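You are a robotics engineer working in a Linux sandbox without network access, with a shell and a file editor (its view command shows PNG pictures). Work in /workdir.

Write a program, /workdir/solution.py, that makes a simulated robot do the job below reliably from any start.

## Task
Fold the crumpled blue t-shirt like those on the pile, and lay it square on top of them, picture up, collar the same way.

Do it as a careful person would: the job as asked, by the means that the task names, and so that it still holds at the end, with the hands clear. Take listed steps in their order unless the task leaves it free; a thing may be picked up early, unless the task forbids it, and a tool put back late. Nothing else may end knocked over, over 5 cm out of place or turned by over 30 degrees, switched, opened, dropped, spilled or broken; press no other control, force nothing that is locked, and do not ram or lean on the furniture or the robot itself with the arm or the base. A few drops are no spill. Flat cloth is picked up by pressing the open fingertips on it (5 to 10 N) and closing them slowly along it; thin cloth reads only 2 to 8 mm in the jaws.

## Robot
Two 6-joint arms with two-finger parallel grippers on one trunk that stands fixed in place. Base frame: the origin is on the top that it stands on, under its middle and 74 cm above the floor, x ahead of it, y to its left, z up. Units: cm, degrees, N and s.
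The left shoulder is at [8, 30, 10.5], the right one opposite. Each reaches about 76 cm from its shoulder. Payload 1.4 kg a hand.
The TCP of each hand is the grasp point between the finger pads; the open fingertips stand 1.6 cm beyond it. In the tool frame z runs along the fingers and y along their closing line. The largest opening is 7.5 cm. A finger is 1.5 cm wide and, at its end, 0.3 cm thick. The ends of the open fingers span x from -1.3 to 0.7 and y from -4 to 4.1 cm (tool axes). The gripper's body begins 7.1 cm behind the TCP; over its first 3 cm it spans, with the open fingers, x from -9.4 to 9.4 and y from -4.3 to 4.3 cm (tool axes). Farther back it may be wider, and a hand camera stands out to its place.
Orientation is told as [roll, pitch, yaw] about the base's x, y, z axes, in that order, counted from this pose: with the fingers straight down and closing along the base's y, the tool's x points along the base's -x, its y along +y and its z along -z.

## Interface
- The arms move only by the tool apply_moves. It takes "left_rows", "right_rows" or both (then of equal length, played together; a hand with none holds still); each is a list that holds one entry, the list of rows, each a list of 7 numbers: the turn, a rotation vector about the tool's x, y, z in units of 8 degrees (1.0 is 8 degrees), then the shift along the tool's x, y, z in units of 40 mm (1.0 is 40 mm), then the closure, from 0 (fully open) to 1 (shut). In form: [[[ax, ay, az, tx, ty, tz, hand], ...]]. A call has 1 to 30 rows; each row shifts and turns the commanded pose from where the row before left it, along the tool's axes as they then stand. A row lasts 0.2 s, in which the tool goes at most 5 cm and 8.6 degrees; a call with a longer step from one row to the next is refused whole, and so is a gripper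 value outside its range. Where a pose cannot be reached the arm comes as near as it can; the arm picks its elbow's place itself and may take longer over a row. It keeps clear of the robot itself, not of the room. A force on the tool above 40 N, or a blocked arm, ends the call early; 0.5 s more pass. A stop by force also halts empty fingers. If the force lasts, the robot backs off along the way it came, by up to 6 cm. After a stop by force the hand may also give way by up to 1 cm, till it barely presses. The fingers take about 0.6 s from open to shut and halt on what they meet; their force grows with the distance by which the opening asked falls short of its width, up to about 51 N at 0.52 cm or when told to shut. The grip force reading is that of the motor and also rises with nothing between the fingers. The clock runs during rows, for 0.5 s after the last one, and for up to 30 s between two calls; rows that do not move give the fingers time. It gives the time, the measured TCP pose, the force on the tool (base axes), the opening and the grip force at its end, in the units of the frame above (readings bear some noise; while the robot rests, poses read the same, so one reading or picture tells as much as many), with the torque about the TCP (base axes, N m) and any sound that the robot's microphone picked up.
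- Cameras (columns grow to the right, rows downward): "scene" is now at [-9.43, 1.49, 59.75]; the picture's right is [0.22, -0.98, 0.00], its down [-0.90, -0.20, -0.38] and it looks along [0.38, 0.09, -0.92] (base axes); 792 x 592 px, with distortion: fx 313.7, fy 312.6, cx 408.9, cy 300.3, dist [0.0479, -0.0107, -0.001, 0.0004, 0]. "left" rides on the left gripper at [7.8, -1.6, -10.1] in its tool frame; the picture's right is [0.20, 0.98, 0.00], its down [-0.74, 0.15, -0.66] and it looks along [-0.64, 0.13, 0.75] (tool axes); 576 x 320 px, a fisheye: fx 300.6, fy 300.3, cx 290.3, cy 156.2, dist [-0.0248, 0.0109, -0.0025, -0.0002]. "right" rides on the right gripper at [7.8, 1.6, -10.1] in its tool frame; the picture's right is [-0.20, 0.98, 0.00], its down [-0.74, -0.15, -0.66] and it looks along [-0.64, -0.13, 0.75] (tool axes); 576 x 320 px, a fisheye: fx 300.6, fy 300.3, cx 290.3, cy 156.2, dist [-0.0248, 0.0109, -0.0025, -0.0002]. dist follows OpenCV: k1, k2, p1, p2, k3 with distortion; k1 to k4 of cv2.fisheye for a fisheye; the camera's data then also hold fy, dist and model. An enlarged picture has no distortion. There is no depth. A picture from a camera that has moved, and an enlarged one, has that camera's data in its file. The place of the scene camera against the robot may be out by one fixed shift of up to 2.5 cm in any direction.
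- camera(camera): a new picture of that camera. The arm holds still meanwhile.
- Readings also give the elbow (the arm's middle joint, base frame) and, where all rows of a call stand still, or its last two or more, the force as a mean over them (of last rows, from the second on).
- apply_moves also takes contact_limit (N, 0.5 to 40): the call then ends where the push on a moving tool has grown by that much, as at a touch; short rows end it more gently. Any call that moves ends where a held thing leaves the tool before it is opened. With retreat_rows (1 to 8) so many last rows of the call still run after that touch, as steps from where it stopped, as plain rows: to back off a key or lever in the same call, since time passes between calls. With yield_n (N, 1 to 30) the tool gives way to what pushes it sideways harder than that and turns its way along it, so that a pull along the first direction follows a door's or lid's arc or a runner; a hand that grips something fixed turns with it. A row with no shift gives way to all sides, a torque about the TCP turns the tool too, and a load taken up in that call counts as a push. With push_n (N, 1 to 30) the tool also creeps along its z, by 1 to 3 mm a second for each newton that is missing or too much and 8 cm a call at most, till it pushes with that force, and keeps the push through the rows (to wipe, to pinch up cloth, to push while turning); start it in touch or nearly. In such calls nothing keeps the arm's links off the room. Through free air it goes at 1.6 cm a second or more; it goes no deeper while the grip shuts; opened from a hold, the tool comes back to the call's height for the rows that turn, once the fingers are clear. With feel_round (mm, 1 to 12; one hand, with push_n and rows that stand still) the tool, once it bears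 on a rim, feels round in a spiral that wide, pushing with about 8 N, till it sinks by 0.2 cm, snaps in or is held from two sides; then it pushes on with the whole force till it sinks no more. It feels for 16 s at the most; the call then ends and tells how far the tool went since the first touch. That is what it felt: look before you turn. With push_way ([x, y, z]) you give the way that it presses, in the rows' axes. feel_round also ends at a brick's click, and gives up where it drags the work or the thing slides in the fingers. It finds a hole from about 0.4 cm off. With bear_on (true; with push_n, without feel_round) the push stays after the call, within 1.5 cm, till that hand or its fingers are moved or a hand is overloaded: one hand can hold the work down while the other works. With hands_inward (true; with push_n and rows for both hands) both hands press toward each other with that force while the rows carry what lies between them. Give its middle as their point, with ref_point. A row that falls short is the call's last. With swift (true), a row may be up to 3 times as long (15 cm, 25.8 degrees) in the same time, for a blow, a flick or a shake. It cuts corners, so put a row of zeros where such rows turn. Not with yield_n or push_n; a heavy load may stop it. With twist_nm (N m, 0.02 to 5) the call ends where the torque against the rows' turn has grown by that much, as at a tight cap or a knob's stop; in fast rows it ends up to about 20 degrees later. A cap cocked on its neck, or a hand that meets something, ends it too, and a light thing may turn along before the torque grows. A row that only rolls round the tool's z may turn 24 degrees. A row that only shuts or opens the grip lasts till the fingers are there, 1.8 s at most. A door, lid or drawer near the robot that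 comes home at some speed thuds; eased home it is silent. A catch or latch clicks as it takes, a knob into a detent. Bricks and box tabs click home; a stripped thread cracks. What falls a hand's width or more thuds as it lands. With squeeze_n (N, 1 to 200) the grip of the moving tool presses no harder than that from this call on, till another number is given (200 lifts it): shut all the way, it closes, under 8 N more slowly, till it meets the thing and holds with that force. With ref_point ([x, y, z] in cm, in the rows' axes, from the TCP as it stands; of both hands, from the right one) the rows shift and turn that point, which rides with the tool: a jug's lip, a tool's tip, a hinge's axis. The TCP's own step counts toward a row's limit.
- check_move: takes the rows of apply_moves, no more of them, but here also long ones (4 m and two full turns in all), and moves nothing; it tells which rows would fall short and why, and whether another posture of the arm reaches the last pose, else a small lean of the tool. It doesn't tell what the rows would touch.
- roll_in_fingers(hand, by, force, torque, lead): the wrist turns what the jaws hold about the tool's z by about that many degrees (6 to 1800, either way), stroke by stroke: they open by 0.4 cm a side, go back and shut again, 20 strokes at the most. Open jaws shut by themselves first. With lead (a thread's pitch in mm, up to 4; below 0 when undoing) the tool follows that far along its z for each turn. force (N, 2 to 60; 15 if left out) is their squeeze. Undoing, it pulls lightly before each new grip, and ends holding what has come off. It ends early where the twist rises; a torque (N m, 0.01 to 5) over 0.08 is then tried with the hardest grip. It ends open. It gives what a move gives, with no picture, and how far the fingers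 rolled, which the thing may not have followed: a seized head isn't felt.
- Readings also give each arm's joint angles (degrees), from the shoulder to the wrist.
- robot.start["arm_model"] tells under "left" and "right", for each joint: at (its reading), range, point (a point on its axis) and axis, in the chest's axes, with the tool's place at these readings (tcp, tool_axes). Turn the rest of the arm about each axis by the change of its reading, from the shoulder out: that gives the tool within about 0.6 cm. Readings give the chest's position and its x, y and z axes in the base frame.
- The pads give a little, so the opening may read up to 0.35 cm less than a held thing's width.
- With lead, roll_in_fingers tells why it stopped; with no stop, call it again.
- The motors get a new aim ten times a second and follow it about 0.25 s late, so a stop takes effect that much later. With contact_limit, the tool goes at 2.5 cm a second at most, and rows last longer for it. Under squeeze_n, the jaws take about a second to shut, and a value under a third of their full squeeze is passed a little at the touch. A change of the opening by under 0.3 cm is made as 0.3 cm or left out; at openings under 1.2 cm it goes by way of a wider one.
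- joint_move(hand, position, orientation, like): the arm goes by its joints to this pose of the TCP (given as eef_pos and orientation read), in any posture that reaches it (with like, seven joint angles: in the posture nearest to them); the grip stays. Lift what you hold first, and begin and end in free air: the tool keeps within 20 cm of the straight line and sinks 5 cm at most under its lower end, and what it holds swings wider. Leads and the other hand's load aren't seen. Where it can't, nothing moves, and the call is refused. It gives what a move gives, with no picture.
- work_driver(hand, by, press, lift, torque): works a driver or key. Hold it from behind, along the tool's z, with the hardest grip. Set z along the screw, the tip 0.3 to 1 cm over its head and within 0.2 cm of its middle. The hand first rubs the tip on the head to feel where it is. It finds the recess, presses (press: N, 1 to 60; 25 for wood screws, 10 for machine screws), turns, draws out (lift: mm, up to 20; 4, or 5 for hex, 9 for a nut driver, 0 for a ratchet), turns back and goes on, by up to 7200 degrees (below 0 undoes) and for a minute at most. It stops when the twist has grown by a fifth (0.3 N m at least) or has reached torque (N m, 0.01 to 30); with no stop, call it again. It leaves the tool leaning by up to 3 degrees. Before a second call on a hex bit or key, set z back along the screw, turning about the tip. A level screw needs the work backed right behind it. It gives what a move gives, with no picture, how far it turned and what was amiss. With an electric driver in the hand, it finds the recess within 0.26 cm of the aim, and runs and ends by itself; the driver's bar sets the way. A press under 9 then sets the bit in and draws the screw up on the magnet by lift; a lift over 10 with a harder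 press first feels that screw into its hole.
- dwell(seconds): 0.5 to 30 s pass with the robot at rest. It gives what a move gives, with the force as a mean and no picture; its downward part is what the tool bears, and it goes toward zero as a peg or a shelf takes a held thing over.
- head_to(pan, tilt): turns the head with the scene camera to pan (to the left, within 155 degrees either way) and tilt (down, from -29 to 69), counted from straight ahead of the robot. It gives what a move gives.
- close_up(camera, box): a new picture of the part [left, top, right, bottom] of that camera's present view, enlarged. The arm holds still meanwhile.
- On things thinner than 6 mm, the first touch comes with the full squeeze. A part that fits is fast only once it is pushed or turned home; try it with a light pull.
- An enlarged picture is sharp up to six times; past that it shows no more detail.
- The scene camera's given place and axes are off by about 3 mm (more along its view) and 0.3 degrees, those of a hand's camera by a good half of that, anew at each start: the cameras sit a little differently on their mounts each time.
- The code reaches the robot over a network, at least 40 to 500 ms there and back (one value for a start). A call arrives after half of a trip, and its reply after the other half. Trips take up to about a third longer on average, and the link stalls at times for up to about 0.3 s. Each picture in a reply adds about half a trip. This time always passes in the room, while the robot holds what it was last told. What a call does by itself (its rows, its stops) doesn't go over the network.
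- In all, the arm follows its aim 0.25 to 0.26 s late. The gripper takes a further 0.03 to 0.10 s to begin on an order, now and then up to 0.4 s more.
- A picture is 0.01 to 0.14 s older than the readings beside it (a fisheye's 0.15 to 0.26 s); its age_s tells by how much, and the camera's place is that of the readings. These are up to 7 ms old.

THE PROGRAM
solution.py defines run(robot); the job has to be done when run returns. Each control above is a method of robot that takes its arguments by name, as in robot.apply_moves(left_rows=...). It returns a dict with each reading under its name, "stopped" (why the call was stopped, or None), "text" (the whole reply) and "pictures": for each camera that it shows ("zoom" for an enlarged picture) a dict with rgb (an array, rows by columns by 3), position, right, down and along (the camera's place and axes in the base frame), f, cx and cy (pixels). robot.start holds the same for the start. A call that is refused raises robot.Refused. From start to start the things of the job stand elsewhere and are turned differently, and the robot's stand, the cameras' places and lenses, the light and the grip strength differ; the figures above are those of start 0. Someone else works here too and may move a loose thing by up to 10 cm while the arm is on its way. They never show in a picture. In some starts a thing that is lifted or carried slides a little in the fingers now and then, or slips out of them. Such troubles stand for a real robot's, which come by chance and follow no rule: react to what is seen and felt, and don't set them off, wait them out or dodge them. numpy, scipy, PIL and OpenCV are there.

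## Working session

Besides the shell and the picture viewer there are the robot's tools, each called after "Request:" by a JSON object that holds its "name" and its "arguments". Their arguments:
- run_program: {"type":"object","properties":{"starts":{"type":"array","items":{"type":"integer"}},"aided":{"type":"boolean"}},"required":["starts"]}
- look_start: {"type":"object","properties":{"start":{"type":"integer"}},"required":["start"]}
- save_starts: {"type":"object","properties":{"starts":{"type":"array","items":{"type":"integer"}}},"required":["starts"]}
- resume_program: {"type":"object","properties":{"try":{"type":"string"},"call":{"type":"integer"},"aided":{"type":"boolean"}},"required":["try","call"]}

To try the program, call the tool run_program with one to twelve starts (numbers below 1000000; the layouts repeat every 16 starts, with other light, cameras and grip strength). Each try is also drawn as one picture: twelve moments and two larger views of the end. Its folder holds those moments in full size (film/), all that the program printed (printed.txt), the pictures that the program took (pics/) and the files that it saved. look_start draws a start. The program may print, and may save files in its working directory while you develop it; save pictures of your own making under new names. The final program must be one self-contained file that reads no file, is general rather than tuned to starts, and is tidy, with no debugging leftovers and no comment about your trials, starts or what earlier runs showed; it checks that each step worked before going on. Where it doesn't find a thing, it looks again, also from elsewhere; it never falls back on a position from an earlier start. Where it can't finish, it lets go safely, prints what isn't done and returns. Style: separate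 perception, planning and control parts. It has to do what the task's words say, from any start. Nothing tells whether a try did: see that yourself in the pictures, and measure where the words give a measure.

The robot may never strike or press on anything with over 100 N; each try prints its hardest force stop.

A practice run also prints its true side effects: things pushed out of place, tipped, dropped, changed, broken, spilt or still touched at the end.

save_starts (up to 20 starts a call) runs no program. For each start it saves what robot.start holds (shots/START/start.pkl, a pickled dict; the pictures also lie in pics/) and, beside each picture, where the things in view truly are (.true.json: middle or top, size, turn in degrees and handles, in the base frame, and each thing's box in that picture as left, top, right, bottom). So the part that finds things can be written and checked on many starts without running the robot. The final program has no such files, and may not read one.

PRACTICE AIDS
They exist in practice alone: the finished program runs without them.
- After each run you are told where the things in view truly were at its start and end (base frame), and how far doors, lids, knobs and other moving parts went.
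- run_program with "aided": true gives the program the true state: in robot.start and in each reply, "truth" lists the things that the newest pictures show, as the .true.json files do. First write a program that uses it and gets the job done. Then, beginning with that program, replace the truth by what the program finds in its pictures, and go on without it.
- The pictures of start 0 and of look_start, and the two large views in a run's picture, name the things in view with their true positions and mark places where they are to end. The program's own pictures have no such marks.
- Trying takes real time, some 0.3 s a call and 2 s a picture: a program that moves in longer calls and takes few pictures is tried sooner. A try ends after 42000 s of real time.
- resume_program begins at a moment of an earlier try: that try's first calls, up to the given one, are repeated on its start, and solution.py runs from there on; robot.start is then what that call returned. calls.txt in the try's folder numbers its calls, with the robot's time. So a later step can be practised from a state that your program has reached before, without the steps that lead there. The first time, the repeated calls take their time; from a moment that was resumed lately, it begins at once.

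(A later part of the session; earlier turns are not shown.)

```bash
cd /workdir; cat src/d_motion.py src/d_steps.py
```

```text
# ======================================================================
# Planning: arm motion
# ======================================================================

CLEARANCES = 1.4, 2.4, 3.6
SLACK = 14.0, 20.0, 20.0
TIP = 1.6


def tool_axes(attitude):
    """Tool axes for (yaw, lean, tilt): the fingers lean toward the heading yaw, and tilt to its left."""
    (c, cl, ct), (s, sl, st) = (f(np.radians(np.moveaxis(attitude, -1, 0))) for f in (np.cos, np.sin))
    ahead, y, up = np.stack([c, s, 0 * c], -1), np.stack([-s * ct, c * ct, st], -1), np.stack([s * st, -c * st, ct], -1)
    cl, sl = cl[..., None], sl[..., None]
    return np.stack([-ahead * cl - up * sl, y, ahead * sl - up * cl], -1)


def shortfall(values, least):
    return np.maximum(0, least - values) ** 2


class ArmModel:
    """Closed-form kinematics of one arm, and balls that cover its links."""

    HAND = np.array([[0.3, 4.3, 1.6, 0.6], [0.3, -4.3, 1.6, 0.6], [-0.6, 6.5, -6.5, 1.1], [-0.6, -6.5, -6.5, 1.1],
                     [-8.7, 5.2, -6.2, 1.4], [-8.7, -5.2, -6.2, 1.4], [-4.2, 7.8, -11.7, 1.0], [-4.2, -7.8, -11.7, 1.0],
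                     [-4.4, 0.0, -9.0, 3.8], [-5.0, 0.0, -18.5, 5.6], [8.5, 2.2, -11.5, 1.7], [3.8, 0.7, -13.0, 1.2]])
    RADII = np.r_[HAND[:, 3], 4.3, 3.5, 4.0, 5.0, 6.0]
    ELBOW = 15
    MAST = (([-0.4, 0.0, 0.0], [-1.6, 0.0, 3.2], 6.0), ([1.6, 0.0, 7.0], [-19.0, 0.0, 56.5], 1.8))

    def __init__(self, start, side):
        model = start["arm_model"][side]
        chest = np.array(start["chest position"])
        point = np.array(model["point"]) + chest
        tcp, axes = np.array(model["tcp"]) + chest, np.array(model["tool_axes"]).T
        self.base = point[0, :2]
        self.shoulder = np.array([norm(point[1, :2] - self.base), point[1, 2]])
        self.upper, self.fore = norm(point[3] - point[1]), norm(point[4] - point[3])
        wrist = point[6] + axes[:, 2] * ((point[5] - point[6]) @ axes[:, 2])
        self.wrist, self.neck = axes.T @ (wrist - tcp), norm(wrist - point[4])
        fore = point[4] - point[3]
        at = model["at"]
        self.crank = np.degrees(np.arctan2(fore[2], norm(fore[:2]))) + at[1] + at[3]
        self.limits = np.array(model["range"])[[1, 3, 4, 5, 6]]
        self.hand = np.vstack([self.HAND[:, :3] * [1, -np.sign(self.base[1]), 1], self.wrist])

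    def solve(self, pose):
        """Returns the margins to the joints' limits (degrees) and the balls' centres."""
        p, axes = pose[..., :3], tool_axes(pose[..., 3:6])
        hand = p[..., None, :] + np.einsum("...ij,kj->...ki", axes, self.hand - [0, 0, TIP])
        flat = hand[..., -1, :2] - self.base
        r = norm(flat) + 1e-9
        out = np.concatenate([flat / r[..., None], 0 * r[..., None]], -1)
        up = np.array([0.0, 0.0, 1.0])
        across = np.cross(up, out)
        z = axes[..., 2]
        pitch = np.arctan2((z * out).sum(-1), -z[..., 2])
        sway = np.degrees(np.arcsin(np.clip((z * across).sum(-1), -1, 1)))
        axis5 = out * np.cos(pitch)[..., None] + up * np.sin(pitch)[..., None]
        roll = np.degrees(np.arctan2((axes[..., 1] * axis5).sum(-1), -(axes[..., 0] * axis5).sum(-1)))
        dr = r - self.neck * np.sin(pitch) - self.shoulder[0]
        dz = hand[..., -1, 2] + self.neck * np.cos(pitch) - self.shoulder[1]
        d = np.hypot(dr, dz)
        rise = np.arctan2(dz, dr) + np.arccos(
            np.clip((d * d + self.upper ** 2 - self.fore ** 2) / (2 * d * self.upper), -1, 1))
        er, ez = self.upper * np.cos(rise), self.upper * np.sin(rise)
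        q2 = 90 - np.degrees(rise)
        q3 = self.crank - q2 - np.degrees(np.arctan2(dz - ez, dr - er))
        q = np.stack([q2, q3, 180 - np.degrees(pitch) - q2 - q3, 90 + sway, roll], -1)
        reach = np.stack([8 * (self.upper + self.fore - d), 2 * (r - 4), 62 - np.abs(sway)], -1)
        margins = np.concatenate([q - self.limits[:, 0], self.limits[:, 1] - q, reach], -1)

        def place(a, b):
            return np.r_[self.base, 0] + out * (a + self.shoulder[0])[..., None] + up * (b + self.shoulder[1])[..., None]

        joint4, elbow = place(dr, dz), place(er, ez)
        links = [joint4, (2 * joint4 + elbow) / 3, (joint4 + 2 * elbow) / 3, elbow, place(er / 2, ez / 2)]
        return margins, np.concatenate([hand[..., :-1, :], np.stack(links, -2)], -2)

    def trouble(self, margins, balls, room, clearance):
        """Zero for a pose that is well within reach and clear of the mast, the room and the arm itself."""
        hand, radii = balls[..., :len(self.HAND), :], self.HAND[:, 3]
        foot, up = np.r_[self.base, 0.0], np.array([0.0, 0.0, 1.0])
        gaps = [segment_distance(balls, np.array(a), np.array(b)) - r - self.RADII for a, b, r in self.MAST]
        gaps += [segment_distance(hand, f, f + 8 * up) - 4.2 - radii for f in (foot, foot * [1, -1, 1])]
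        gaps += [segment_distance(hand, foot + self.shoulder[1] * up, balls[..., self.ELBOW, None, :]) - 6.0 - radii,
                 hand[..., 2:, 2] - room.floor(hand[..., 2:, :2]) - radii[2:] + 0.7,
                 room.wall_distance(balls[..., :2]) - self.RADII]
        return shortfall(margins / 3, 1.5).sum(-1) + shortfall(np.concatenate(gaps, -1), clearance).sum(-1)


class MotionPlanner:
    """Turns way points into rows. A pose is the fingertips' x, y, z, and yaw, lean, tilt and grip; the attitude gives way."""

    SPACING = np.array([3.0, 3.0, 3.0, 12.0, 12.0, 12.0, 1.0])

    def __init__(self, start, room):
        self.models, self.room = {side: ArmModel(start, side) for side in SIDES}, room

    def azimuth(self, side, xy):
        return float(heading(np.asarray(xy[:2]) - self.models[side].base))

    def parked(self, side):
        """The place, height and attitude at which a hand hides little of the table. The left one turns outward, unless the wall is near."""
        base = self.models[side].base
        yaw = 14 if side == "left" and self.room.wall_distance(base + [19.5, 0]) > 18 else 0
        return base + 19.5 * unit(yaw), 20.5, (yaw, 20, 0)

    def sag(self, side, xy):
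        """How far below a top the fingertips must be asked to be, so that the soft arm presses them lightly on it at xy."""
        return -0.55 - 0.013 * norm(xy - self.models[side].base)

    def trouble(self, poses, clearance=CLEARANCES[0]):
        """The trouble of poses of one hand or of both, given by side."""
        solved = {side: self.models[side].solve(pose) for side, pose in poses.items()}
        total = sum(self.models[side].trouble(*solved[side], self.room, clearance) for side in poses)
        if len(poses) == 2:
            left, right = (solved[side][1] for side in SIDES)
            square = (left ** 2).sum(-1)[..., :, None] + (right ** 2).sum(-1)[..., None, :] - 2 * left @ right.swapaxes(-1, -2)
            gaps = np.sqrt(np.maximum(square, 0)) - ArmModel.RADII[:, None] - ArmModel.RADII
            total = total + shortfall(gaps, clearance + 1.2).sum((-1, -2))
        return total

    def knots(self, poses, ways):
        """Both hands' wished poses at close steps, as an array of step, side and pose."""
        count = len(next(iter(ways.values())))
        table = [[poses[side] for side in SIDES]]
        for k in range(count):
            table.append([[old if side not in ways or ways[side][k][i] is None else ways[side][k][i] for i, old in enumerate(pose)]
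                          for side, pose in zip(SIDES, table[-1])])
        table = np.array(table, float)
        counts = np.ceil(norm(np.diff(table, axis=0) / self.SPACING).max(1) + 1e-6).astype(int)
        return np.concatenate([table[:1]] + [np.linspace(a, b, n + 1)[1:] for a, b, n in zip(table, table[1:], counts)])

    def relax(self, wished, moving, clearance, slack=SLACK):
        """Bends the attitudes of the moving hands as little as will avoid trouble. Returns the poses and their cost."""
        low = wished[1:, moving, 2] - self.room.floor(wished[1:, moving, :2]) < 2.9
        weight = np.ones(low.shape + (3,)) / np.square(slack)
        weight[..., 2] *= 1 + 60 * low
        weight[-1] *= 6
        probes = np.vstack([np.zeros(3 * len(moving)), 0.05 * np.eye(3 * len(moving))]).reshape(-1, 1, len(moving), 3)

        def cost(flat):
            bend = flat.reshape(weight.shape)
            poses = np.repeat(wished[None, 1:], len(probes), 0)
            poses[:, :, moving, 3:6] += bend + probes
            trouble = 60 * self.trouble({side: poses[:, :, k] for k, side in enumerate(SIDES)}, clearance)
            jerk = np.diff(bend, axis=0, prepend=0)
            slope = (trouble[1:] - trouble[0]).T.reshape(bend.shape) / 0.05 + 2 * weight * bend - 0.04 * np.diff(jerk, axis=0, append=0)
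            return trouble[0].sum() + (weight * bend ** 2).sum() + 0.02 * (jerk ** 2).sum(), slope.ravel()

        outward = np.radians(heading(wished[1:, moving, :2] - [self.models[SIDES[k]].base for k in moving]) - wished[1:, moving, 3])
        guesses = [0 * weight, np.stack([0 * outward, 45 * np.cos(outward), 45 * np.sin(outward)], -1) - wished[1:, moving, 3:6] * [0, 1, 1]]
        best = None
        for guess in guesses:
            if best is None or best.fun > 8 * len(wished):
                result = optimize.minimize(cost, guess.ravel(), jac=True, method="L-BFGS-B", options={"maxiter": 120, "ftol": 1e-5})
                best = result if best is None or result.fun < best.fun else best
        poses = wished.copy()
        poses[1:, moving, 3:6] += best.x.reshape(weight.shape)
        return poses, best.fun

    def settle(self, poses, goals, clearance):
        """The poses nearest to these goals that are free of trouble."""
        wished = self.knots(poses, {side: [point] for side, point in goals.items()})[-1]
        settled = self.relax(np.array([wished] * 4), [k for k, side in enumerate(SIDES) if side in goals], clearance, (7, 20, 20))[0][-1]
        return {side: settled[k] for k, side in enumerate(SIDES) if side in goals}

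    def plan(self, poses, ways, speed, clearance, slack=SLACK):
        """One pose per row for each hand that has way points (in which None keeps a value)."""
        moving = [k for k, side in enumerate(SIDES) if side in ways]
        path, _ = self.relax(self.knots(poses, ways), moving, clearance, slack)
        axes = tool_axes(path[..., 3:6])
        turns = np.degrees(np.arccos(np.clip(((axes[1:] * axes[:-1]).sum((-1, -2)) - 1) / 2, -1, 1)))
        steps = np.abs(np.diff(path, axis=0))
        clock = np.r_[0, np.cumsum(np.max([norm(steps[..., :3]) / (0.2 * speed), turns / 7.8, steps[..., 6] / 0.3], (0, 2)) + 1e-6)]
        count = int(np.ceil(clock[-1]))
        pace = np.r_[0.3, 0.7, np.ones(count - 2), 0.7, 0.3] if count > 2 else np.ones(count)
        times = np.cumsum(pace) / pace.sum() * clock[-1]
        return {SIDES[k]: np.stack([np.interp(times, clock, column) for column in path[:, k].T], 1) for k in moving}
# ======================================================================
# Planning: where to take the cloth and how to lay it
# ======================================================================

class CreasePlanner:
    """Chooses grasps and the way points of each laying. It moves nothing."""

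    EDGE_GAP, PILE_GAP = 1.5, 3.9
    TUCK_ATTITUDES = {True: {"left": (-197, 0, 8), "right": (-10, 0, -20)}, False: {"left": (-180, 0, -10), "right": (15, 0, 10)}}
    TUCK_PATHS = {True: ((30.5, 33), (25.5, 21.5), (9, 4.5), (4.5, 2.0), (0.5, 1.2)), False: ((14, 15.5), (6.5, 4.6), (3, 2.0), (-1.0, 1.2))}
    WAIST_ATTITUDES = {"left": (0, -10, 0), "right": (0, 42, 0)}
    HALVING_PATH = (9, 16.8), (2, 17.2), (-4.5, 15.6), (-10.5, 11), (-14.5, 5.5), (-17, 2.5)
    TAUT = 0.8

    def __init__(self, motion):
        self.motion, self.room, self.failed = motion, motion.room, []

    def crowding(self, points, margin, gap):
        """How badly cloth at these places would hang over the table's edge or lie on the pile."""
        return (shortfall(self.room.table.margin(points), margin) + shortfall(self.room.pile.distance(points), gap)).sum(-1)

    def grasp(self, side, xy, yaw, turn=180.0):
        """The cost and the grasp at xy that is easiest with this yaw, or with it turned by multiples of turn."""
        azimuth = self.motion.azimuth(side, xy)
        yaws = azimuth + wrap(yaw + turn * np.arange(round(360 / turn)) - azimuth)
        poses = np.array([[*xy, self.room.floor(xy), a, lean, 0, 1] for a in yaws for lean in (0, -20, 20, 40)])
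        costs = self.motion.trouble({side: poses}) + ((poses[:, 3] - azimuth) / 120) ** 2 + np.abs(poses[:, 4]) / 200
        return costs.min() + shortfall(self.room.table.margin(xy), 2.5), (xy, poses[costs.argmin(), 3:6])

    def best_grasp(self, side, sight, merit, depth=2.6):
        """The grasp behind the point of the outline that has the most merit, is in reach and has not just failed."""
        merit = np.where(sight.free, merit, -np.inf)
        for _ in range(40):
            index = merit.argmax()
            xy = sight.inside(index, depth)
            cost, grasp = self.grasp(side, xy, heading(xy - sight.outline.points[index]))
            if cost < 1.5 and np.isfinite(merit[index]) and all(norm(xy - place) > 2 for place in self.failed):
                return grasp
            merit[norm(sight.outline.points - sight.outline.points[index]) < 1.5] = -np.inf
        raise Setback(f"no edge of the shirt is in reach of the {side} hand")

    def loose_end(self, sight, laid_out):
        """A hand and its grasp on a sleeve's end, or on the near end of a laid-out hem. The red side belongs in the right hand."""
        offsets = sight.outline.points - sight.centre
        if laid_out:
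            side = "right" if sight.print.stripes else "left"
            return side, self.best_grasp(side, sight, offsets @ unit(-135))
        stitched = ndimage.uniform_filter1d(np.minimum(sight.outline.stitch, 0.06), 44, mode="wrap")
        return "right", self.best_grasp("right", sight, stitched + 0.0008 * norm(offsets))

    def off_pile(self):
        """The hand that reaches the shirt on the pile best, and its grasp."""
        pile = self.room.pile
        options = [(*self.grasp(side, xy, pile.up, 90), side) for side in SIDES for xy in pile.centre + [[0, 0], [-4, 4], [4, 4]] @ pile.axes.T]
        cost, grasp, side = min(options, key=lambda option: option[0] + 3 * any(norm(option[1][0] - place) < 2 for place in self.failed))
        return side, grasp

    def tail(self, side, sight, held):
        """The grasp on the end that is farthest from the held place."""
        return self.best_grasp(side, sight, norm(sight.outline.points - held))

    @staticmethod
    def depth(sight, ends):
        """How far each point of the outline lies beyond the line between the ends that the shirt was laid by."""
        return np.where(sight.free, (sight.outline.points - ends["right"]) @ unit(heading(ends["left"] - ends["right"]) - 90), 0)

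    def apex_merit(self, sight, ends, keeper):
        """Is largest at the corner of the lower edge that is farthest from the keeper's end."""
        depth = self.depth(sight, ends)
        lower = np.minimum(depth - 0.7 * depth.max(), 0)
        return norm(sight.outline.points - ends[keeper]) + 0.5 * depth + 4 * lower + sight.outline.bend(2.0) / 30

    def keeper(self, sight, ends):
        """The hand whose end is to be kept, while the other one takes a corner of the lower edge."""
        return max(SIDES, key=lambda side: self.apex_merit(sight, ends, side).max())

    def apex(self, sight, ends, held):
        """The grasps on the keeper's end, unless that is still held, and on the corner that is farthest from it."""
        keeper = held[0] if held else self.keeper(sight, ends)
        grasps = {OTHER[keeper]: self.best_grasp(OTHER[keeper], sight, self.apex_merit(sight, ends, keeper))}
        if not held:
            offsets, outward = sight.outline.points - ends[keeper], unit(heading(ends[keeper] - ends[OTHER[keeper]]))
            grasps[keeper] = self.best_grasp(keeper, sight, offsets @ outward - 0.5 * norm(offsets))
        return grasps

    def hem_grasps(self, hem):
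        """Both hands' grasps on the hem's corners; None where they are out of reach."""
        along = (hem[1] - hem[0]) / norm(hem[1] - hem[0])
        inward = turn2(90) @ along
        right, left = sorted([hem[0] + 2.5 * along + 2.3 * inward, hem[1] - 2.5 * along + 2.3 * inward], key=lambda xy: xy[1])
        normal = heading(left - right) - 90
        options = {"right": self.grasp("right", right, normal + 25, 360), "left": self.grasp("left", left, normal - 25, 360)}
        return None if max(cost for cost, _ in options.values()) > 1.5 else {side: option[1] for side, option in options.items()}

    @staticmethod
    def pair(stations, span, attitudes):
        """Way points for two hands so far apart, from stations (middle, z, heading from the right hand to the left)."""
        return {side: [goal(middle + sign * span / 2 * unit(line), z, np.add(attitudes[side], [line, 0, 0])) for middle, z, line in stations]
                for side, sign in (("left", 1), ("right", -1))}

    def trail(self, side, place):
        """One hand lets the shirt hang, and then draws it out across the table."""
        sign = 1 if side == "right" else -1
        marks = np.array([[9, 19 * sign], [0, -21 * sign]])
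        lane = min((np.array(shift, float) for shift in itertools.product(range(19, 26), range(0, 5))),
                   key=lambda shift: self.crowding(shift + marks, 4, 1) + ((shift - [24, 0]) ** 2) @ [0.05, 0.1])
        way = [goal(lane + [dx, sign * y], z, (sign * 60, 30, 0))
               for dx, y, z in ((0, 8, 38.5), (0, 18.5, 51.5), (0, 18.5, 43.5), (-1, -15.5, 6.5), (-1, -19.5, 2.1))]
        return {side: [goal(place[:2], max(place[2], self.room.floor(place[:2]) + 13.5))] + way[:2]}, {side: way[2:]}

    def lane(self):
        """Where along y the hem of a hanging shirt has the most room in front of the robot."""
        return min(np.arange(-6.0, 8.0, 0.5), key=lambda y: self.crowding(np.array([[30.5, y - 16], [30.5, y + 16]]), 6, 4) + y * y / 20)

    def hang(self, places):
        """Both hands lift the shirt clear of the table."""
        span, middle = norm(places["left"] - places["right"]), (places["left"] + places["right"]) / 2
        line = 90 + wrap(heading(places["left"] - places["right"]) - 90)
        return self.pair([(middle, 12.5, line), (np.array([37.5, self.lane()]), 41, 90)], span, {"left": (-115, 20, 0), "right": (-65, 20, 0)})

    def show_tail(self, span, lower):
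        """Lays the lower part of a hanging shirt flat, the farther out the lower the hands start, and gathers the rest behind it."""
        y, hanging, aside = self.lane(), {"left": (-115, 10, 0), "right": (-65, 10, 0)}, {"left": (-95, 8, -15), "right": (-85, 8, 15)}
        ways = [self.pair([(np.array([x, y]), z, 90)], min(span, most), attitudes) for x, z, most, attitudes in (
            (37.5, 38 - lower, 50, hanging), (14.3, 14.5 - lower, 38, hanging), (13, 8 - lower / 2, 35, aside), (13.5, 2.5, 35, aside))]
        return {side: [way[side][0] for way in ways] for side in SIDES}

    def spread(self, places):
        """Lets the shirt hang by its hem, turns it, and lays it flat with the collar to the left."""
        span, middle = norm(places["left"] - places["right"]), (places["left"] + places["right"]) / 2
        line = 90 + wrap(heading(places["left"] - places["right"]) - 90)
        marks = np.array([[6.8, 2], [6.8, 41], [16, 41]])
        corner = min((np.array(xy, float) for xy in itertools.product(range(13, 19), range(-25, -15))),
                     key=lambda xy: self.crowding(xy + marks, 5, 1) + ((xy - [16, -19]) ** 2).sum() / 10)
        end, attitudes = corner + [HALF_WIDTH, 1.0], {"left": (-115, 0, 0), "right": (-65, 0, 0)}
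        hang = self.pair([(middle, 16.5, line), (np.array([32, 4]), 47, 70), (end + [0, 42], 47, 0)], span, attitudes)
        lay = self.pair([(end + [0, 42], 43, 0), (end + [0, 3], 4.6, 0), (end, 1.8, 0)], span, attitudes)
        return hang, lay

    def fold_grasps(self, line, first):
        """The grasps on a fold line: the right hand at the hem, clear of the table's edge, the left one at the shoulder, clear of the pile."""
        up, inset = heading(line[1] - line[0]), np.arange(0, 4.1, 0.25)[:, None]
        hem, shoulder = line[0] + inset * unit(up), line[1] - inset * unit(up)
        hem = hem[np.argmin(shortfall(self.room.table.margin(hem), self.EDGE_GAP) + 0.01 * inset[:, 0])]
        shoulder = shoulder[np.argmin(shortfall(self.room.pile.distance(shoulder), self.PILE_GAP) + 0.01 * inset[:, 0])]
        options = {side: self.grasp(side, xy, up + self.TUCK_ATTITUDES[first][side][0], 360) for side, xy in (("right", hem), ("left", shoulder))}
        if max(cost for cost, _ in options.values()) > 3.5 or self.room.pile.distance(shoulder) < self.PILE_GAP - 1:
            return None
        return {side: option[1] for side, option in options.items()}

    def strip_place(self, span, width):
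        """Where the first fold of a strip leaves the most room for the second one: its middle and its heading."""
        bases = np.array([model.base for model in self.motion.models.values()])

        def cost(place):
            middle, up = np.array(place[:2]), place[2]
            *near, hem, shoulder = middle + (np.array([[0, -0.5], [0, 0.5], [1, -0.5], [0.9, 0.5]]) * [width, span]) @ turn2(up - 90).T
            cramped = shortfall(norm(np.array(near)[:, None] - bases), 14.5).sum() + 2 * shortfall(np.array(near)[:, 0], 14).sum()
            tight = 2 * shortfall(self.room.table.margin(hem), self.EDGE_GAP + 0.5) + shortfall(self.room.pile.distance(shoulder), self.PILE_GAP + 0.5)
            return cramped + tight + (middle - [16.5, 1.5]) ** 2 @ [0.05, 0.1] + (up - 90) ** 2 / 30

        *middle, up = min(itertools.product(np.arange(11, 20, 0.5), np.arange(-4, 8, 0.5), (87, 90, 93)), key=cost)
        return np.array(middle), up

    def tuck(self, places, width, first):
        """Lifts a fold line in over the shirt till its side hangs, and lays it outward so that the side ends up underneath.

        Also gives the shift by which the opening hands leave the fold, where the robot leaves room for it."""
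        span, middle = norm(places["left"] - places["right"]), (places["left"] + places["right"]) / 2
        line = heading(places["left"] - places["right"])
        edge, up = self.strip_place(span, width) if first else (middle, line)
        inward, attitudes = unit(up + (-90 if first else 90)), self.TUCK_ATTITUDES[first]
        stations = [(edge + s * inward, z, up) for s, z in self.TUCK_PATHS[first]]
        halfway = 0.6 * middle + 0.4 * stations[0][0], 0.6 * stations[0][1], line
        lay = self.pair(stations[1:], span + self.TAUT, attitudes)
        away = np.clip(lay["left"][-1][0] - 14.5, 0, 1.5) if first else 0.0
        return self.pair([halfway, stations[0]], span, attitudes), lay, -away * inward

    def waist_grasps(self, strip):
        """Both hands' grasps on the line along which a strip is folded in half."""
        across = (strip.width / 2 - 2.2) * unit(strip.up - 90)
        places = {"left": strip.waist + across, "right": strip.waist - across}
        return {side: (places[side], np.add(self.WAIST_ATTITUDES[side], [strip.up - 90, 0, 0])) for side in SIDES}

    def halve(self, strip):
        """Lifts a strip by its waist and rolls it over its hem, which stays on the table, till the lower half lies underneath.

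        The packet comes to lie so far out that a slanted hand fits between it and the robot, but still on the table."""
        path, out, up = np.multiply(self.HALVING_PATH, strip.length / 41.6), unit(strip.up - 90), unit(strip.up)
        middle, shifts = strip.waist + np.clip(25.5 - strip.waist[0], 0, 3.5) * out, np.arange(0, 4.1, 0.25)
        corners = middle + strip.width / 2 * out + (shifts[:, None] + path[-1, 0] - 1.5) * up
        middle = middle + shifts[np.argmin(shortfall(self.room.table.margin(corners), 0.5) + 0.05 * shifts)] * up
        way = self.pair([(middle + s * up, z, strip.up - 90) for s, z in path], strip.width - 4.4 + self.TAUT, self.WAIST_ATTITUDES)
        return {side: way[side][:1] for side in SIDES}, {side: way[side][1:] for side in SIDES}


class StackPlanner:
    """Plans how a folded packet gets onto the pile, and how the pile is slid within reach. It moves nothing."""

    HANDY_PLACE = np.array([46.0, 20.0]), 130.0
    LAYING_SHIFT = np.array([1.2, 0.5])

    def __init__(self, motion):
        self.motion, self.room = motion, motion.room

    @staticmethod
    def clamp_attitude(side, up, slant):
        """A hand at one side of a packet, closing across it, with the fingers slanted toward its middle."""
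        return (up - 180, 15, -slant) if side == "left" else (up, 10, -slant)

    def station(self, centre, up, place, z, slants):
        """Both hands' goals at this place (across, along) on either side of a packet."""
        return {side: goal(centre + turn2(up - 90) @ [sign * place[0], place[1]], z, self.clamp_attitude(side, up, slant))
                for side, sign, slant in zip(SIDES, (1, -1), slants)}

    @staticmethod
    def bite(packet, misses):
        """Where the fingertips are to hold all layers of a packet, from its middle: at its sides, short of the hem and the shoulders."""
        length = packet.size[1]
        along = min(length - 2.5, NECK_LEVEL - HEM_LEVEL - length) - 4.2 - length / 2
        return np.array([min(5.0, packet.size[0] / 2 - 3.2), along]) - misses * np.array([0.6, 1.5])

    def clamps(self, packet, bite):
        """For each hand: where its fingertips are to meet, its attitude, and how far behind that place the bare table begins."""
        beside = packet.outline[np.abs(packet.outline[:, 1] - bite[1]) < 2, 0]
        return {side: (packet.centre + turn2(packet.up - 90) @ [sign * bite[0], bite[1]], self.clamp_attitude(side, packet.up, slant),
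                       np.clip((sign * beside).max() + gap - bite[0], 5.8, 8.5))
                for side, sign, slant, gap in (("left", 1, 22, 0.8), ("right", -1, 28, 1.6))}

    def stack(self, packet, bite):
        """Lifts a packet by its open end, and lays it on the pile from the fold on."""
        pile, drop, hold = self.room.pile, packet.size[1] / 2 + bite[1], bite + [1.45, 0]
        centre, up = pile.centre + pile.axes @ self.LAYING_SHIFT, packet.up + wrap(pile.up - packet.up)
        lift = [self.station(packet.centre, packet.up, hold + [0, s], z, slants) for s, z, slants in ((-3, 10, (15, 45)), (-8, drop + 5.5, (5, 45)))]
        carry, *lay = [self.station(centre, up, hold + [0, s], pile.height + z, slants) for s, z, slants in (
            (3.5 - drop, drop + 2, (-10, 55)), (5 - drop, drop - 2, (0, 50)), (-3.5, 5.5, (8, 48)), (0, 1.5, (20, 45)))]
        return [{side: [stop[side] for stop in part] for side in SIDES} for part in (lift, [carry], lay)]

    def strokes(self):
        """Way points (over, down, out) at which the shut fingers smooth the top of the pile toward its sides, collar first."""
        pile = self.room.pile
        attitudes = {"left": (wrap(pile.up - 178), 28, 5), "right": (pile.up + 2, 12, -45)}
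        return [{side: [goal(pile.centre + pile.axes @ [sign * across, along], pile.height + z, attitudes[side], 0.0)
                        for across, z in ((4.0, 8.0), (4.0, 0.3), (6.3, 0.3))] for side, sign in zip(SIDES, (1, -1))}
                for along in (2.0, -3.0, -7.5)]

    def pile_is_handy(self):
        """Whether the pile leaves room for the folding, and the hands can lay a packet on it without bending far."""
        pile = self.room.pile
        wished = {side: np.r_[point[:6], 1] for side, point in self.station(pile.centre, pile.up, (6.5, 4.0), pile.height + 1.5, (20, 45)).items()}
        settled = self.motion.settle(wished, wished, CLEARANCES[0])
        bend = max(norm(settled[side] - wished[side]) for side in SIDES)
        log("   handy", self.motion.trouble(settled), bend)  # DEV
        return norm(pile.centre - (24, 0)) > 25 and self.motion.trouble(settled) < 3 and bend < 45

    def slide(self, centre, up):
        """Squeezes the lowest shirt of the pile between the shut hands, slides it toward this place, and lets go.

        Also gives the pile's length between the hands."""
        pile = self.room.pile
        quarters = round(wrap(heading(pile.centre) + 90 - pile.up) / 90)
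        line, turn, length = pile.up + 90 * quarters, np.clip(wrap(up - pile.up), -50, 50), FOLDED_SIZE[1 - quarters % 2]

        def ends(share, gap, rise):
            facing, goals = wrap(line + share * turn - 90), {}
            for side, sign, tilt in (("left", 1, 8), ("right", -1, 22)):
                xy = pile.centre + share * (centre - pile.centre) + turn2(facing) @ [-4.5, sign * (length / 2 + gap)]
                goals[side] = goal(xy, self.motion.sag(side, xy) + rise, (facing - sign * 25, 40, -sign * tilt), 0.0)
            return goals

        parts = ([ends(0, 3.5, 11), ends(0, 3.5, 1)], [ends(0, -2.5, 1)], [ends(share, -2.5, 1) for share in np.linspace(0.2, 1, 5)],
                 [ends(1, 3.5, 1.5), ends(1, 4.5, 11)])
        return *({side: [stop[side] for stop in part] for side in SIDES} for part in parts), length
```

```bash
cd /workdir; cat src/e_control.py
```

```text
# ======================================================================
# Control: arms and camera
# ======================================================================

OPENING = 7.5


def goal(xy=(None, None), z=None, attitude=(None, None, None), width=None):
    return xy[0], xy[1], z, *attitude, None if width is None else 1 - width / OPENING


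class Setback(Exception):
    """A step did not work as planned."""


class Hands:
    """Moves the arms along planned paths and keeps track of their commanded poses."""

    SCOOP, RAKE = 7.0, 2.2
    SCOOP_PRESS = {"left": 0.9, "right": 0.45}
    UNCLAMP_PATHS = {"left": ((0.7, 0, 1.5), (1.6, 0, 3), (3.2, 0.1, 3), (4.5, 0.6, 3), (6.5, 1.0, 3)),
                     "right": ((0, 0.2, 1.5), (0, 0.5, 3), (0.5, 0.7, 3.5), (3.5, 0.8, 3.5), (5.5, 1.5, 3.5))}

    def __init__(self, robot, planner):
        self.robot, self.planner, self.reading, self.pose = robot, planner, robot.start, {}
        self.astray = True
        for side in SIDES:
            self.adopt_reading(side, 1 - self.width(side) / OPENING)

    def position(self, side):
        return self.reading[side + "_eef_pos"] + self.rotation(side).apply([0, 0, -TIP])

    def lag(self, side):
        return self.pose[side][:3] - self.position(side)

    def rotation(self, side):
        return Rotation.from_euler("xyz", self.reading[side + "_orientation"], degrees=True)

    def width(self, side):
        return self.reading[side + "_gripper_width"]

    def holds(self, side):
        return 0.08 < self.width(side) < 2.5 and self.pose[side][6] > 0.95

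    def confirm(self, sides=SIDES):
        for side in sides:
            if not self.holds(side):
                raise Setback(f"the {side} hand holds nothing")

    def adopt_reading(self, side, grip):
        yaw, tilt, lean = self.rotation(side).as_euler("ZXY", degrees=True)
        azimuth = self.planner.azimuth(side, self.position(side))
        self.pose[side] = np.r_[self.position(side), azimuth + wrap(yaw - azimuth), -lean, tilt, np.clip(grip, 0, 1)]

    def rows(self, side, path):
        """The rows that lead from the commanded pose through these poses."""
        poses = np.vstack([self.pose[side], path])
        axes = tool_axes(poses[:, 3:6])
        back = axes[:-1].swapaxes(1, 2)
        turns = Rotation.from_matrix(back @ axes[1:]).as_rotvec(degrees=True) / 8
        shifts = np.einsum("kij,kj->ki", back, np.diff(poses[:, :3] - TIP * axes[:, :, 2], axis=0)) / 4
        return [np.column_stack([turns, shifts, np.clip(poses[1:, 6], 0, 1)]).tolist()]

    def play(self, paths):
        """Runs one pose per row, and goes on after a row that fell only a little short."""
        done, count = 0, len(next(iter(paths.values())))
        while done < count:
            part = {side: path[done:done + 30] for side, path in paths.items()}
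            try:
                self.reading = self.robot.apply_moves(**{side + "_rows": self.rows(side, path) for side, path in part.items()})
            except self.robot.Refused as refusal:
                raise Setback(f"a move was refused: {refusal}")
            short = np.array(re.findall(r"row (\d+): [^;]*; short by ([\d.]+) cm and ([\d.]+) deg", self.reading["text"]), float).reshape(-1, 3)
            done += int(short[:, 0].min(initial=min(30, count - done)))
            self.pose.update({side: np.array(path[done - 1]) for side, path in paths.items()})
            trace(self)  # DEV
            self.astray = self.astray or len(short) > 0 or bool(self.reading["stopped"])
            if self.reading["stopped"] or (short[:, 1:] > [1.5, 9.0]).any():
                for side in paths:
                    self.adopt_reading(side, self.pose[side][6])
                raise Setback(self.reading["stopped"] or "a pose was out of reach")

    def reachable(self, paths):
        count = len(next(iter(paths.values())))
        picks = np.linspace(0, count - 1, min(count, 30)).round().astype(int)
        reply = self.robot.check_move(**{side + "_rows": self.rows(side, path[picks]) for side, path in paths.items()})
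        if "fall short" in reply["text"]: log("   CHECK", reply["text"])  # DEV
        return "fall short" not in reply["text"]

    def move(self, ways, speed=22.0, rest=0, slack=SLACK, clearances=CLEARANCES):
        """Plans a move through the way points, with more clearance where the robot would refuse it, and runs it."""
        for clearance in clearances:
            paths = self.planner.plan(self.pose, ways, speed, clearance, slack)
            audit(self, paths)  # DEV
            if self.reachable(paths):
                break
        self.play({side: np.vstack([path] + [path[-1:]] * rest) for side, path in paths.items()})

    @staticmethod
    @contextlib.contextmanager
    def slips_allowed():
        """Goes on after a call that ended because cloth slid out of the closing fingers."""
        try:
            yield
        except Setback as setback:
            if "left the tool" not in str(setback):
                raise

    def pinch(self, grasps, width, thinnest):
        """Presses the open fingertips on the cloth at side -> (xy, attitude) and closes them along it. Returns the places held.

        A hand that catches less than its thinnest hold tries again: harder, wider and a little nearer to the other hand."""
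        places, middle, sides = {}, np.mean([xy for xy, _ in grasps.values()], 0), list(grasps)
        for effort in range(3):
            for side in sides:
                xy = grasps[side][0]
                places[side] = xy + 0.7 * effort * (middle - xy) / max(norm(middle - xy), 20.0)
            goals = {side: goal(places[side], self.pressing_level(side, places[side]) - 0.4 * effort, grasps[side][1], min(width + 0.8 * effort, 7.2))
                     for side in sides}
            with self.slips_allowed():
                if effort:
                    self.unpinch(sides, width)
                self.press_and_close(goals, 3.4 if effort else 9.5)
                sides = [side for side in sides if not self.holds(side) or (effort < 2 and self.width(side) < thinnest.get(side, 0))]
            if not sides:
                return places
        raise Setback("the fingers caught no cloth")

    def unpinch(self, sides, width):
        """Opens the fingers along the cloth, which smooths it again."""
        self.play({side: np.array([[*self.pose[side][:2], self.pose[side][2] + 0.2 + 0.05 * k, *self.pose[side][3:6], 1 - k / 4 * width / OPENING]
                                   for k in range(1, 5)]) for side in sides})

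    def pressing_level(self, side, xy):
        return self.planner.room.floor(xy) + self.planner.sag(side, xy)

    def press_and_close(self, goals, height):
        for clearance in CLEARANCES:
            pressed = self.planner.settle(self.pose, goals, clearance)
            self.move({side: [pose + [0, 0, rise, 0, 0, 0, 0] for rise in (height, 3.4)] for side, pose in pressed.items()})
            turning = int(max(norm(pose[3:6] - self.pose[side][3:6]) for side, pose in pressed.items()) / 6)
            paths = {side: np.tile(pose, (10, 1)) for side, pose in pressed.items()}
            for side, path in paths.items():
                path[:, :2] += 0.6 * np.clip(self.lag(side)[:2], -0.8, 0.8)
                path[:, 2] += 1.6, 0.7, 0.2, 0.1, 0, -0.1, 0, -0.1, 0, 0.1
                path[3:9, 6], path[9, 6] = np.linspace(path[0, 6], 1, 6), 1
                paths[side] = np.vstack([np.linspace(self.pose[side], path[0], turning + 2)[1:-1], path])
            if self.reachable(paths):
                break
        self.play(paths)

    @staticmethod
    def on_lower_tip(tip, attitude, width):
        """The pose at which the lower fingertip of a slanted hand is at this place."""
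        closing = tool_axes(np.asarray(attitude, float))[:, 1]
        return np.r_[tip + closing * np.sign(closing[2]) * width / 2, attitude, 1 - width / OPENING]

    def clamp(self, bites):
        """Scoops up an edge with the lower finger of each slanted hand, as given by side -> (xy, attitude, run-up).

        The fingers first feel the table, so that they can slide on it with only a light push."""
        levels = {side: self.pressing_level(side, bite[0]) for side, bite in bites.items()}

        def pose(side, attitude, behind, rise):
            xy, wished, _ = bites[side]
            return self.on_lower_tip(raised(xy - behind * unit(wished[0] - 90), levels[side] + rise), attitude, min(self.SCOOP, self.RAKE * behind))

        def slide(steps):
            self.play({side: np.array([pose(side, self.pose[side][3:6], *step) for step in steps[side]]) for side in SIDES})

        self.move({side: [pose(side, attitude, run_up, rise) for rise in (9.5, 3.0)] for side, (_, attitude, run_up) in bites.items()},
                  clearances=CLEARANCES[1:])
        slide({side: [(bite[2], rise) for rise in (2.2, 1.2, 0.4, 0.0)] for side, bite in bites.items()})
        for side in SIDES:
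            levels[side] += np.clip(-self.lag(side)[2] - self.SCOOP_PRESS[side], -0.3, 1.5)
        with self.slips_allowed():
            slide({side: [(behind, 0.0) for behind in (*np.linspace(bite[2], 3.2, 7), 2.6, 2.0, 1.4, 0.9, 0.6)] + [(0.35, 0.05), (0.15, 0.1)]
                   for side, bite in bites.items()})
        slide(dict.fromkeys(SIDES, [(0.0, 0.2), (0.0, 0.25)]))

    def unclamp(self):
        """Opens the slanted hands as far as their holds swell, and draws the lower fingers out from under the cloth."""
        ways = {}
        for side, pose in self.pose.items():
            wider = np.clip(5 * self.width(side) / self.UNCLAMP_PATHS[side][-1][2], 1, 1.8)
            ways[side] = [tuple(self.on_lower_tip(pose[:3] + raised(behind * unit(pose[3] + 90), rise), pose[3:6], wider * width))
                          for behind, rise, width in self.UNCLAMP_PATHS[side]]
        self.move(ways, speed=5)

    def stroke(self, ways):
        """Sets the fingertips down, draws them along with a light push, and lifts them from where they have got to.

        An arm that stays too high is asked lower."""
        self.move({side: way[:1] for side, way in ways.items()}, speed=16)
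        self.move({side: way[1:2] for side, way in ways.items()}, speed=10)
        deeper = {side: [0, 0, np.clip(-self.lag(side)[2] - 1.0, 0, 1.3), 0, 0, 0, 0] for side in ways}
        self.move({side: [tuple(np.subtract(point, deeper[side])) for point in way[1:]] for side, way in ways.items()}, speed=4)
        self.move({side: [goal(self.position(side), z) for z in (self.position(side)[2], way[0][2] + 1)] for side, way in ways.items()}, speed=12)

    def span(self):
        return norm(self.position("left") - self.position("right"))

    def part(self, distance):
        """Moves each hand so far away from the other one."""
        way = unit(heading(self.pose["left"] - self.pose["right"]))
        self.move({side: [goal(self.pose[side][:2] + sign * distance * way)] for side, sign in zip(SIDES, (1, -1))}, speed=9)

    def stretch(self, most):
        """Moves the hands apart in steps till the cloth between them is taut, or they are so far apart."""
        while True:
            span = self.pose["left"][:3] - self.pose["right"][:3]
            step, before = min(3.0, most - norm(span)), self.span()
            if step < 1.5:
                return
            shift = np.r_[span / norm(span) * step / 4, np.zeros(4)]
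            self.play({"left": self.pose["left"] + [shift, 2 * shift], "right": self.pose["right"] - [shift, 2 * shift]})
            after = self.span()
            if norm(span) + step - after > 3.0 and after - before < 0.6 * step:
                self.play({"left": self.pose["left"] - [shift], "right": self.pose["right"] + [shift]})
                return

    def lower(self, sides):
        """Brings what the hands hold down to the table, well inside of its edge."""
        room, ways = self.planner.room, {}
        for side in sides:
            xy = self.pose[side][:2] - max(0, 12 - room.table.margin(self.pose[side][:2])) * room.table.edge[:2]
            ways[side] = [goal(xy, min(self.pose[side][2], room.floor(xy) + 6))]
        with contextlib.suppress(Setback):
            self.move(ways, speed=14)

    def release(self, sides=SIDES, width=3.5, away=(0.0, 0.0)):
        """Opens the hands while they rise a little and draw away by this shift."""
        ways = {side: [(*self.pose[side][:3] + share * np.r_[away, 0.4], *self.pose[side][3:6], min(self.pose[side][6], 1 - opening / OPENING))
                       for share, opening in ((0.1, width / 2), (0.6, width), (1.0, width))] for side in sides}
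        if any(away):
            self.move(ways, speed=4)
        else:
            self.play({side: np.array(way) for side, way in ways.items()})

    def park(self, sides=SIDES):
        """Takes the open hands up and out of the camera's view. After a cut-off move, their commanded poses are set anew."""
        self.move({side: [goal(z=max(self.pose[side][2], self.planner.room.floor(self.pose[side][:2]) + 9.5), width=4.0),
                          goal(*self.planner.parked(side))] for side in sides})
        if self.astray:
            for side in sides:
                axes = tool_axes(self.pose[side][3:6])
                self.reading = self.robot.joint_move(hand=side, position=(self.pose[side][:3] - TIP * axes[:, 2]).tolist(),
                                                     orientation=Rotation.from_matrix(axes * [-1, 1, -1]).as_euler("xyz", degrees=True).tolist())
                trace(self)  # DEV
            self.astray = len(sides) < len(SIDES)


class Eye:
    """Takes enlarged pictures with the head's camera and corrects the camera's place."""

    def __init__(self, robot):
        self.robot, self.shift, self.wide = robot, np.zeros(3), None

    def aim(self, pan, tilt):
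        self.robot.head_to(pan=pan, tilt=tilt)
        self.wide = self.robot.camera(camera="scene")["pictures"]["scene"]

    def shoot(self, low, high):
        """A picture of the part of the table between these corners."""
        corners = raised(np.array(list(itertools.product(*zip(low, high)))), 0.0)
        pixels = project({key: np.asarray(value) for key, value in self.wide.items()}, corners - self.shift)
        limit = np.array(self.wide["rgb"].shape[1::-1]) - 1
        box = np.r_[np.clip(pixels.min(0) - 8, 0, limit - 40), np.clip(pixels.max(0) + 8, 40, limit)]
        picture = self.robot.close_up(camera="scene", box=[int(v) for v in box])["pictures"]["zoom"]
        picture = {key: np.asarray(value) for key, value in picture.items()}
        return dict(picture, position=picture["position"] + self.shift)

    def calibrate(self):
        shift = camera_shift(self.shoot((-2, -30), (14, 30)))
        if shift is not None:
            self.shift = self.shift + shift
        return shift is not None
```

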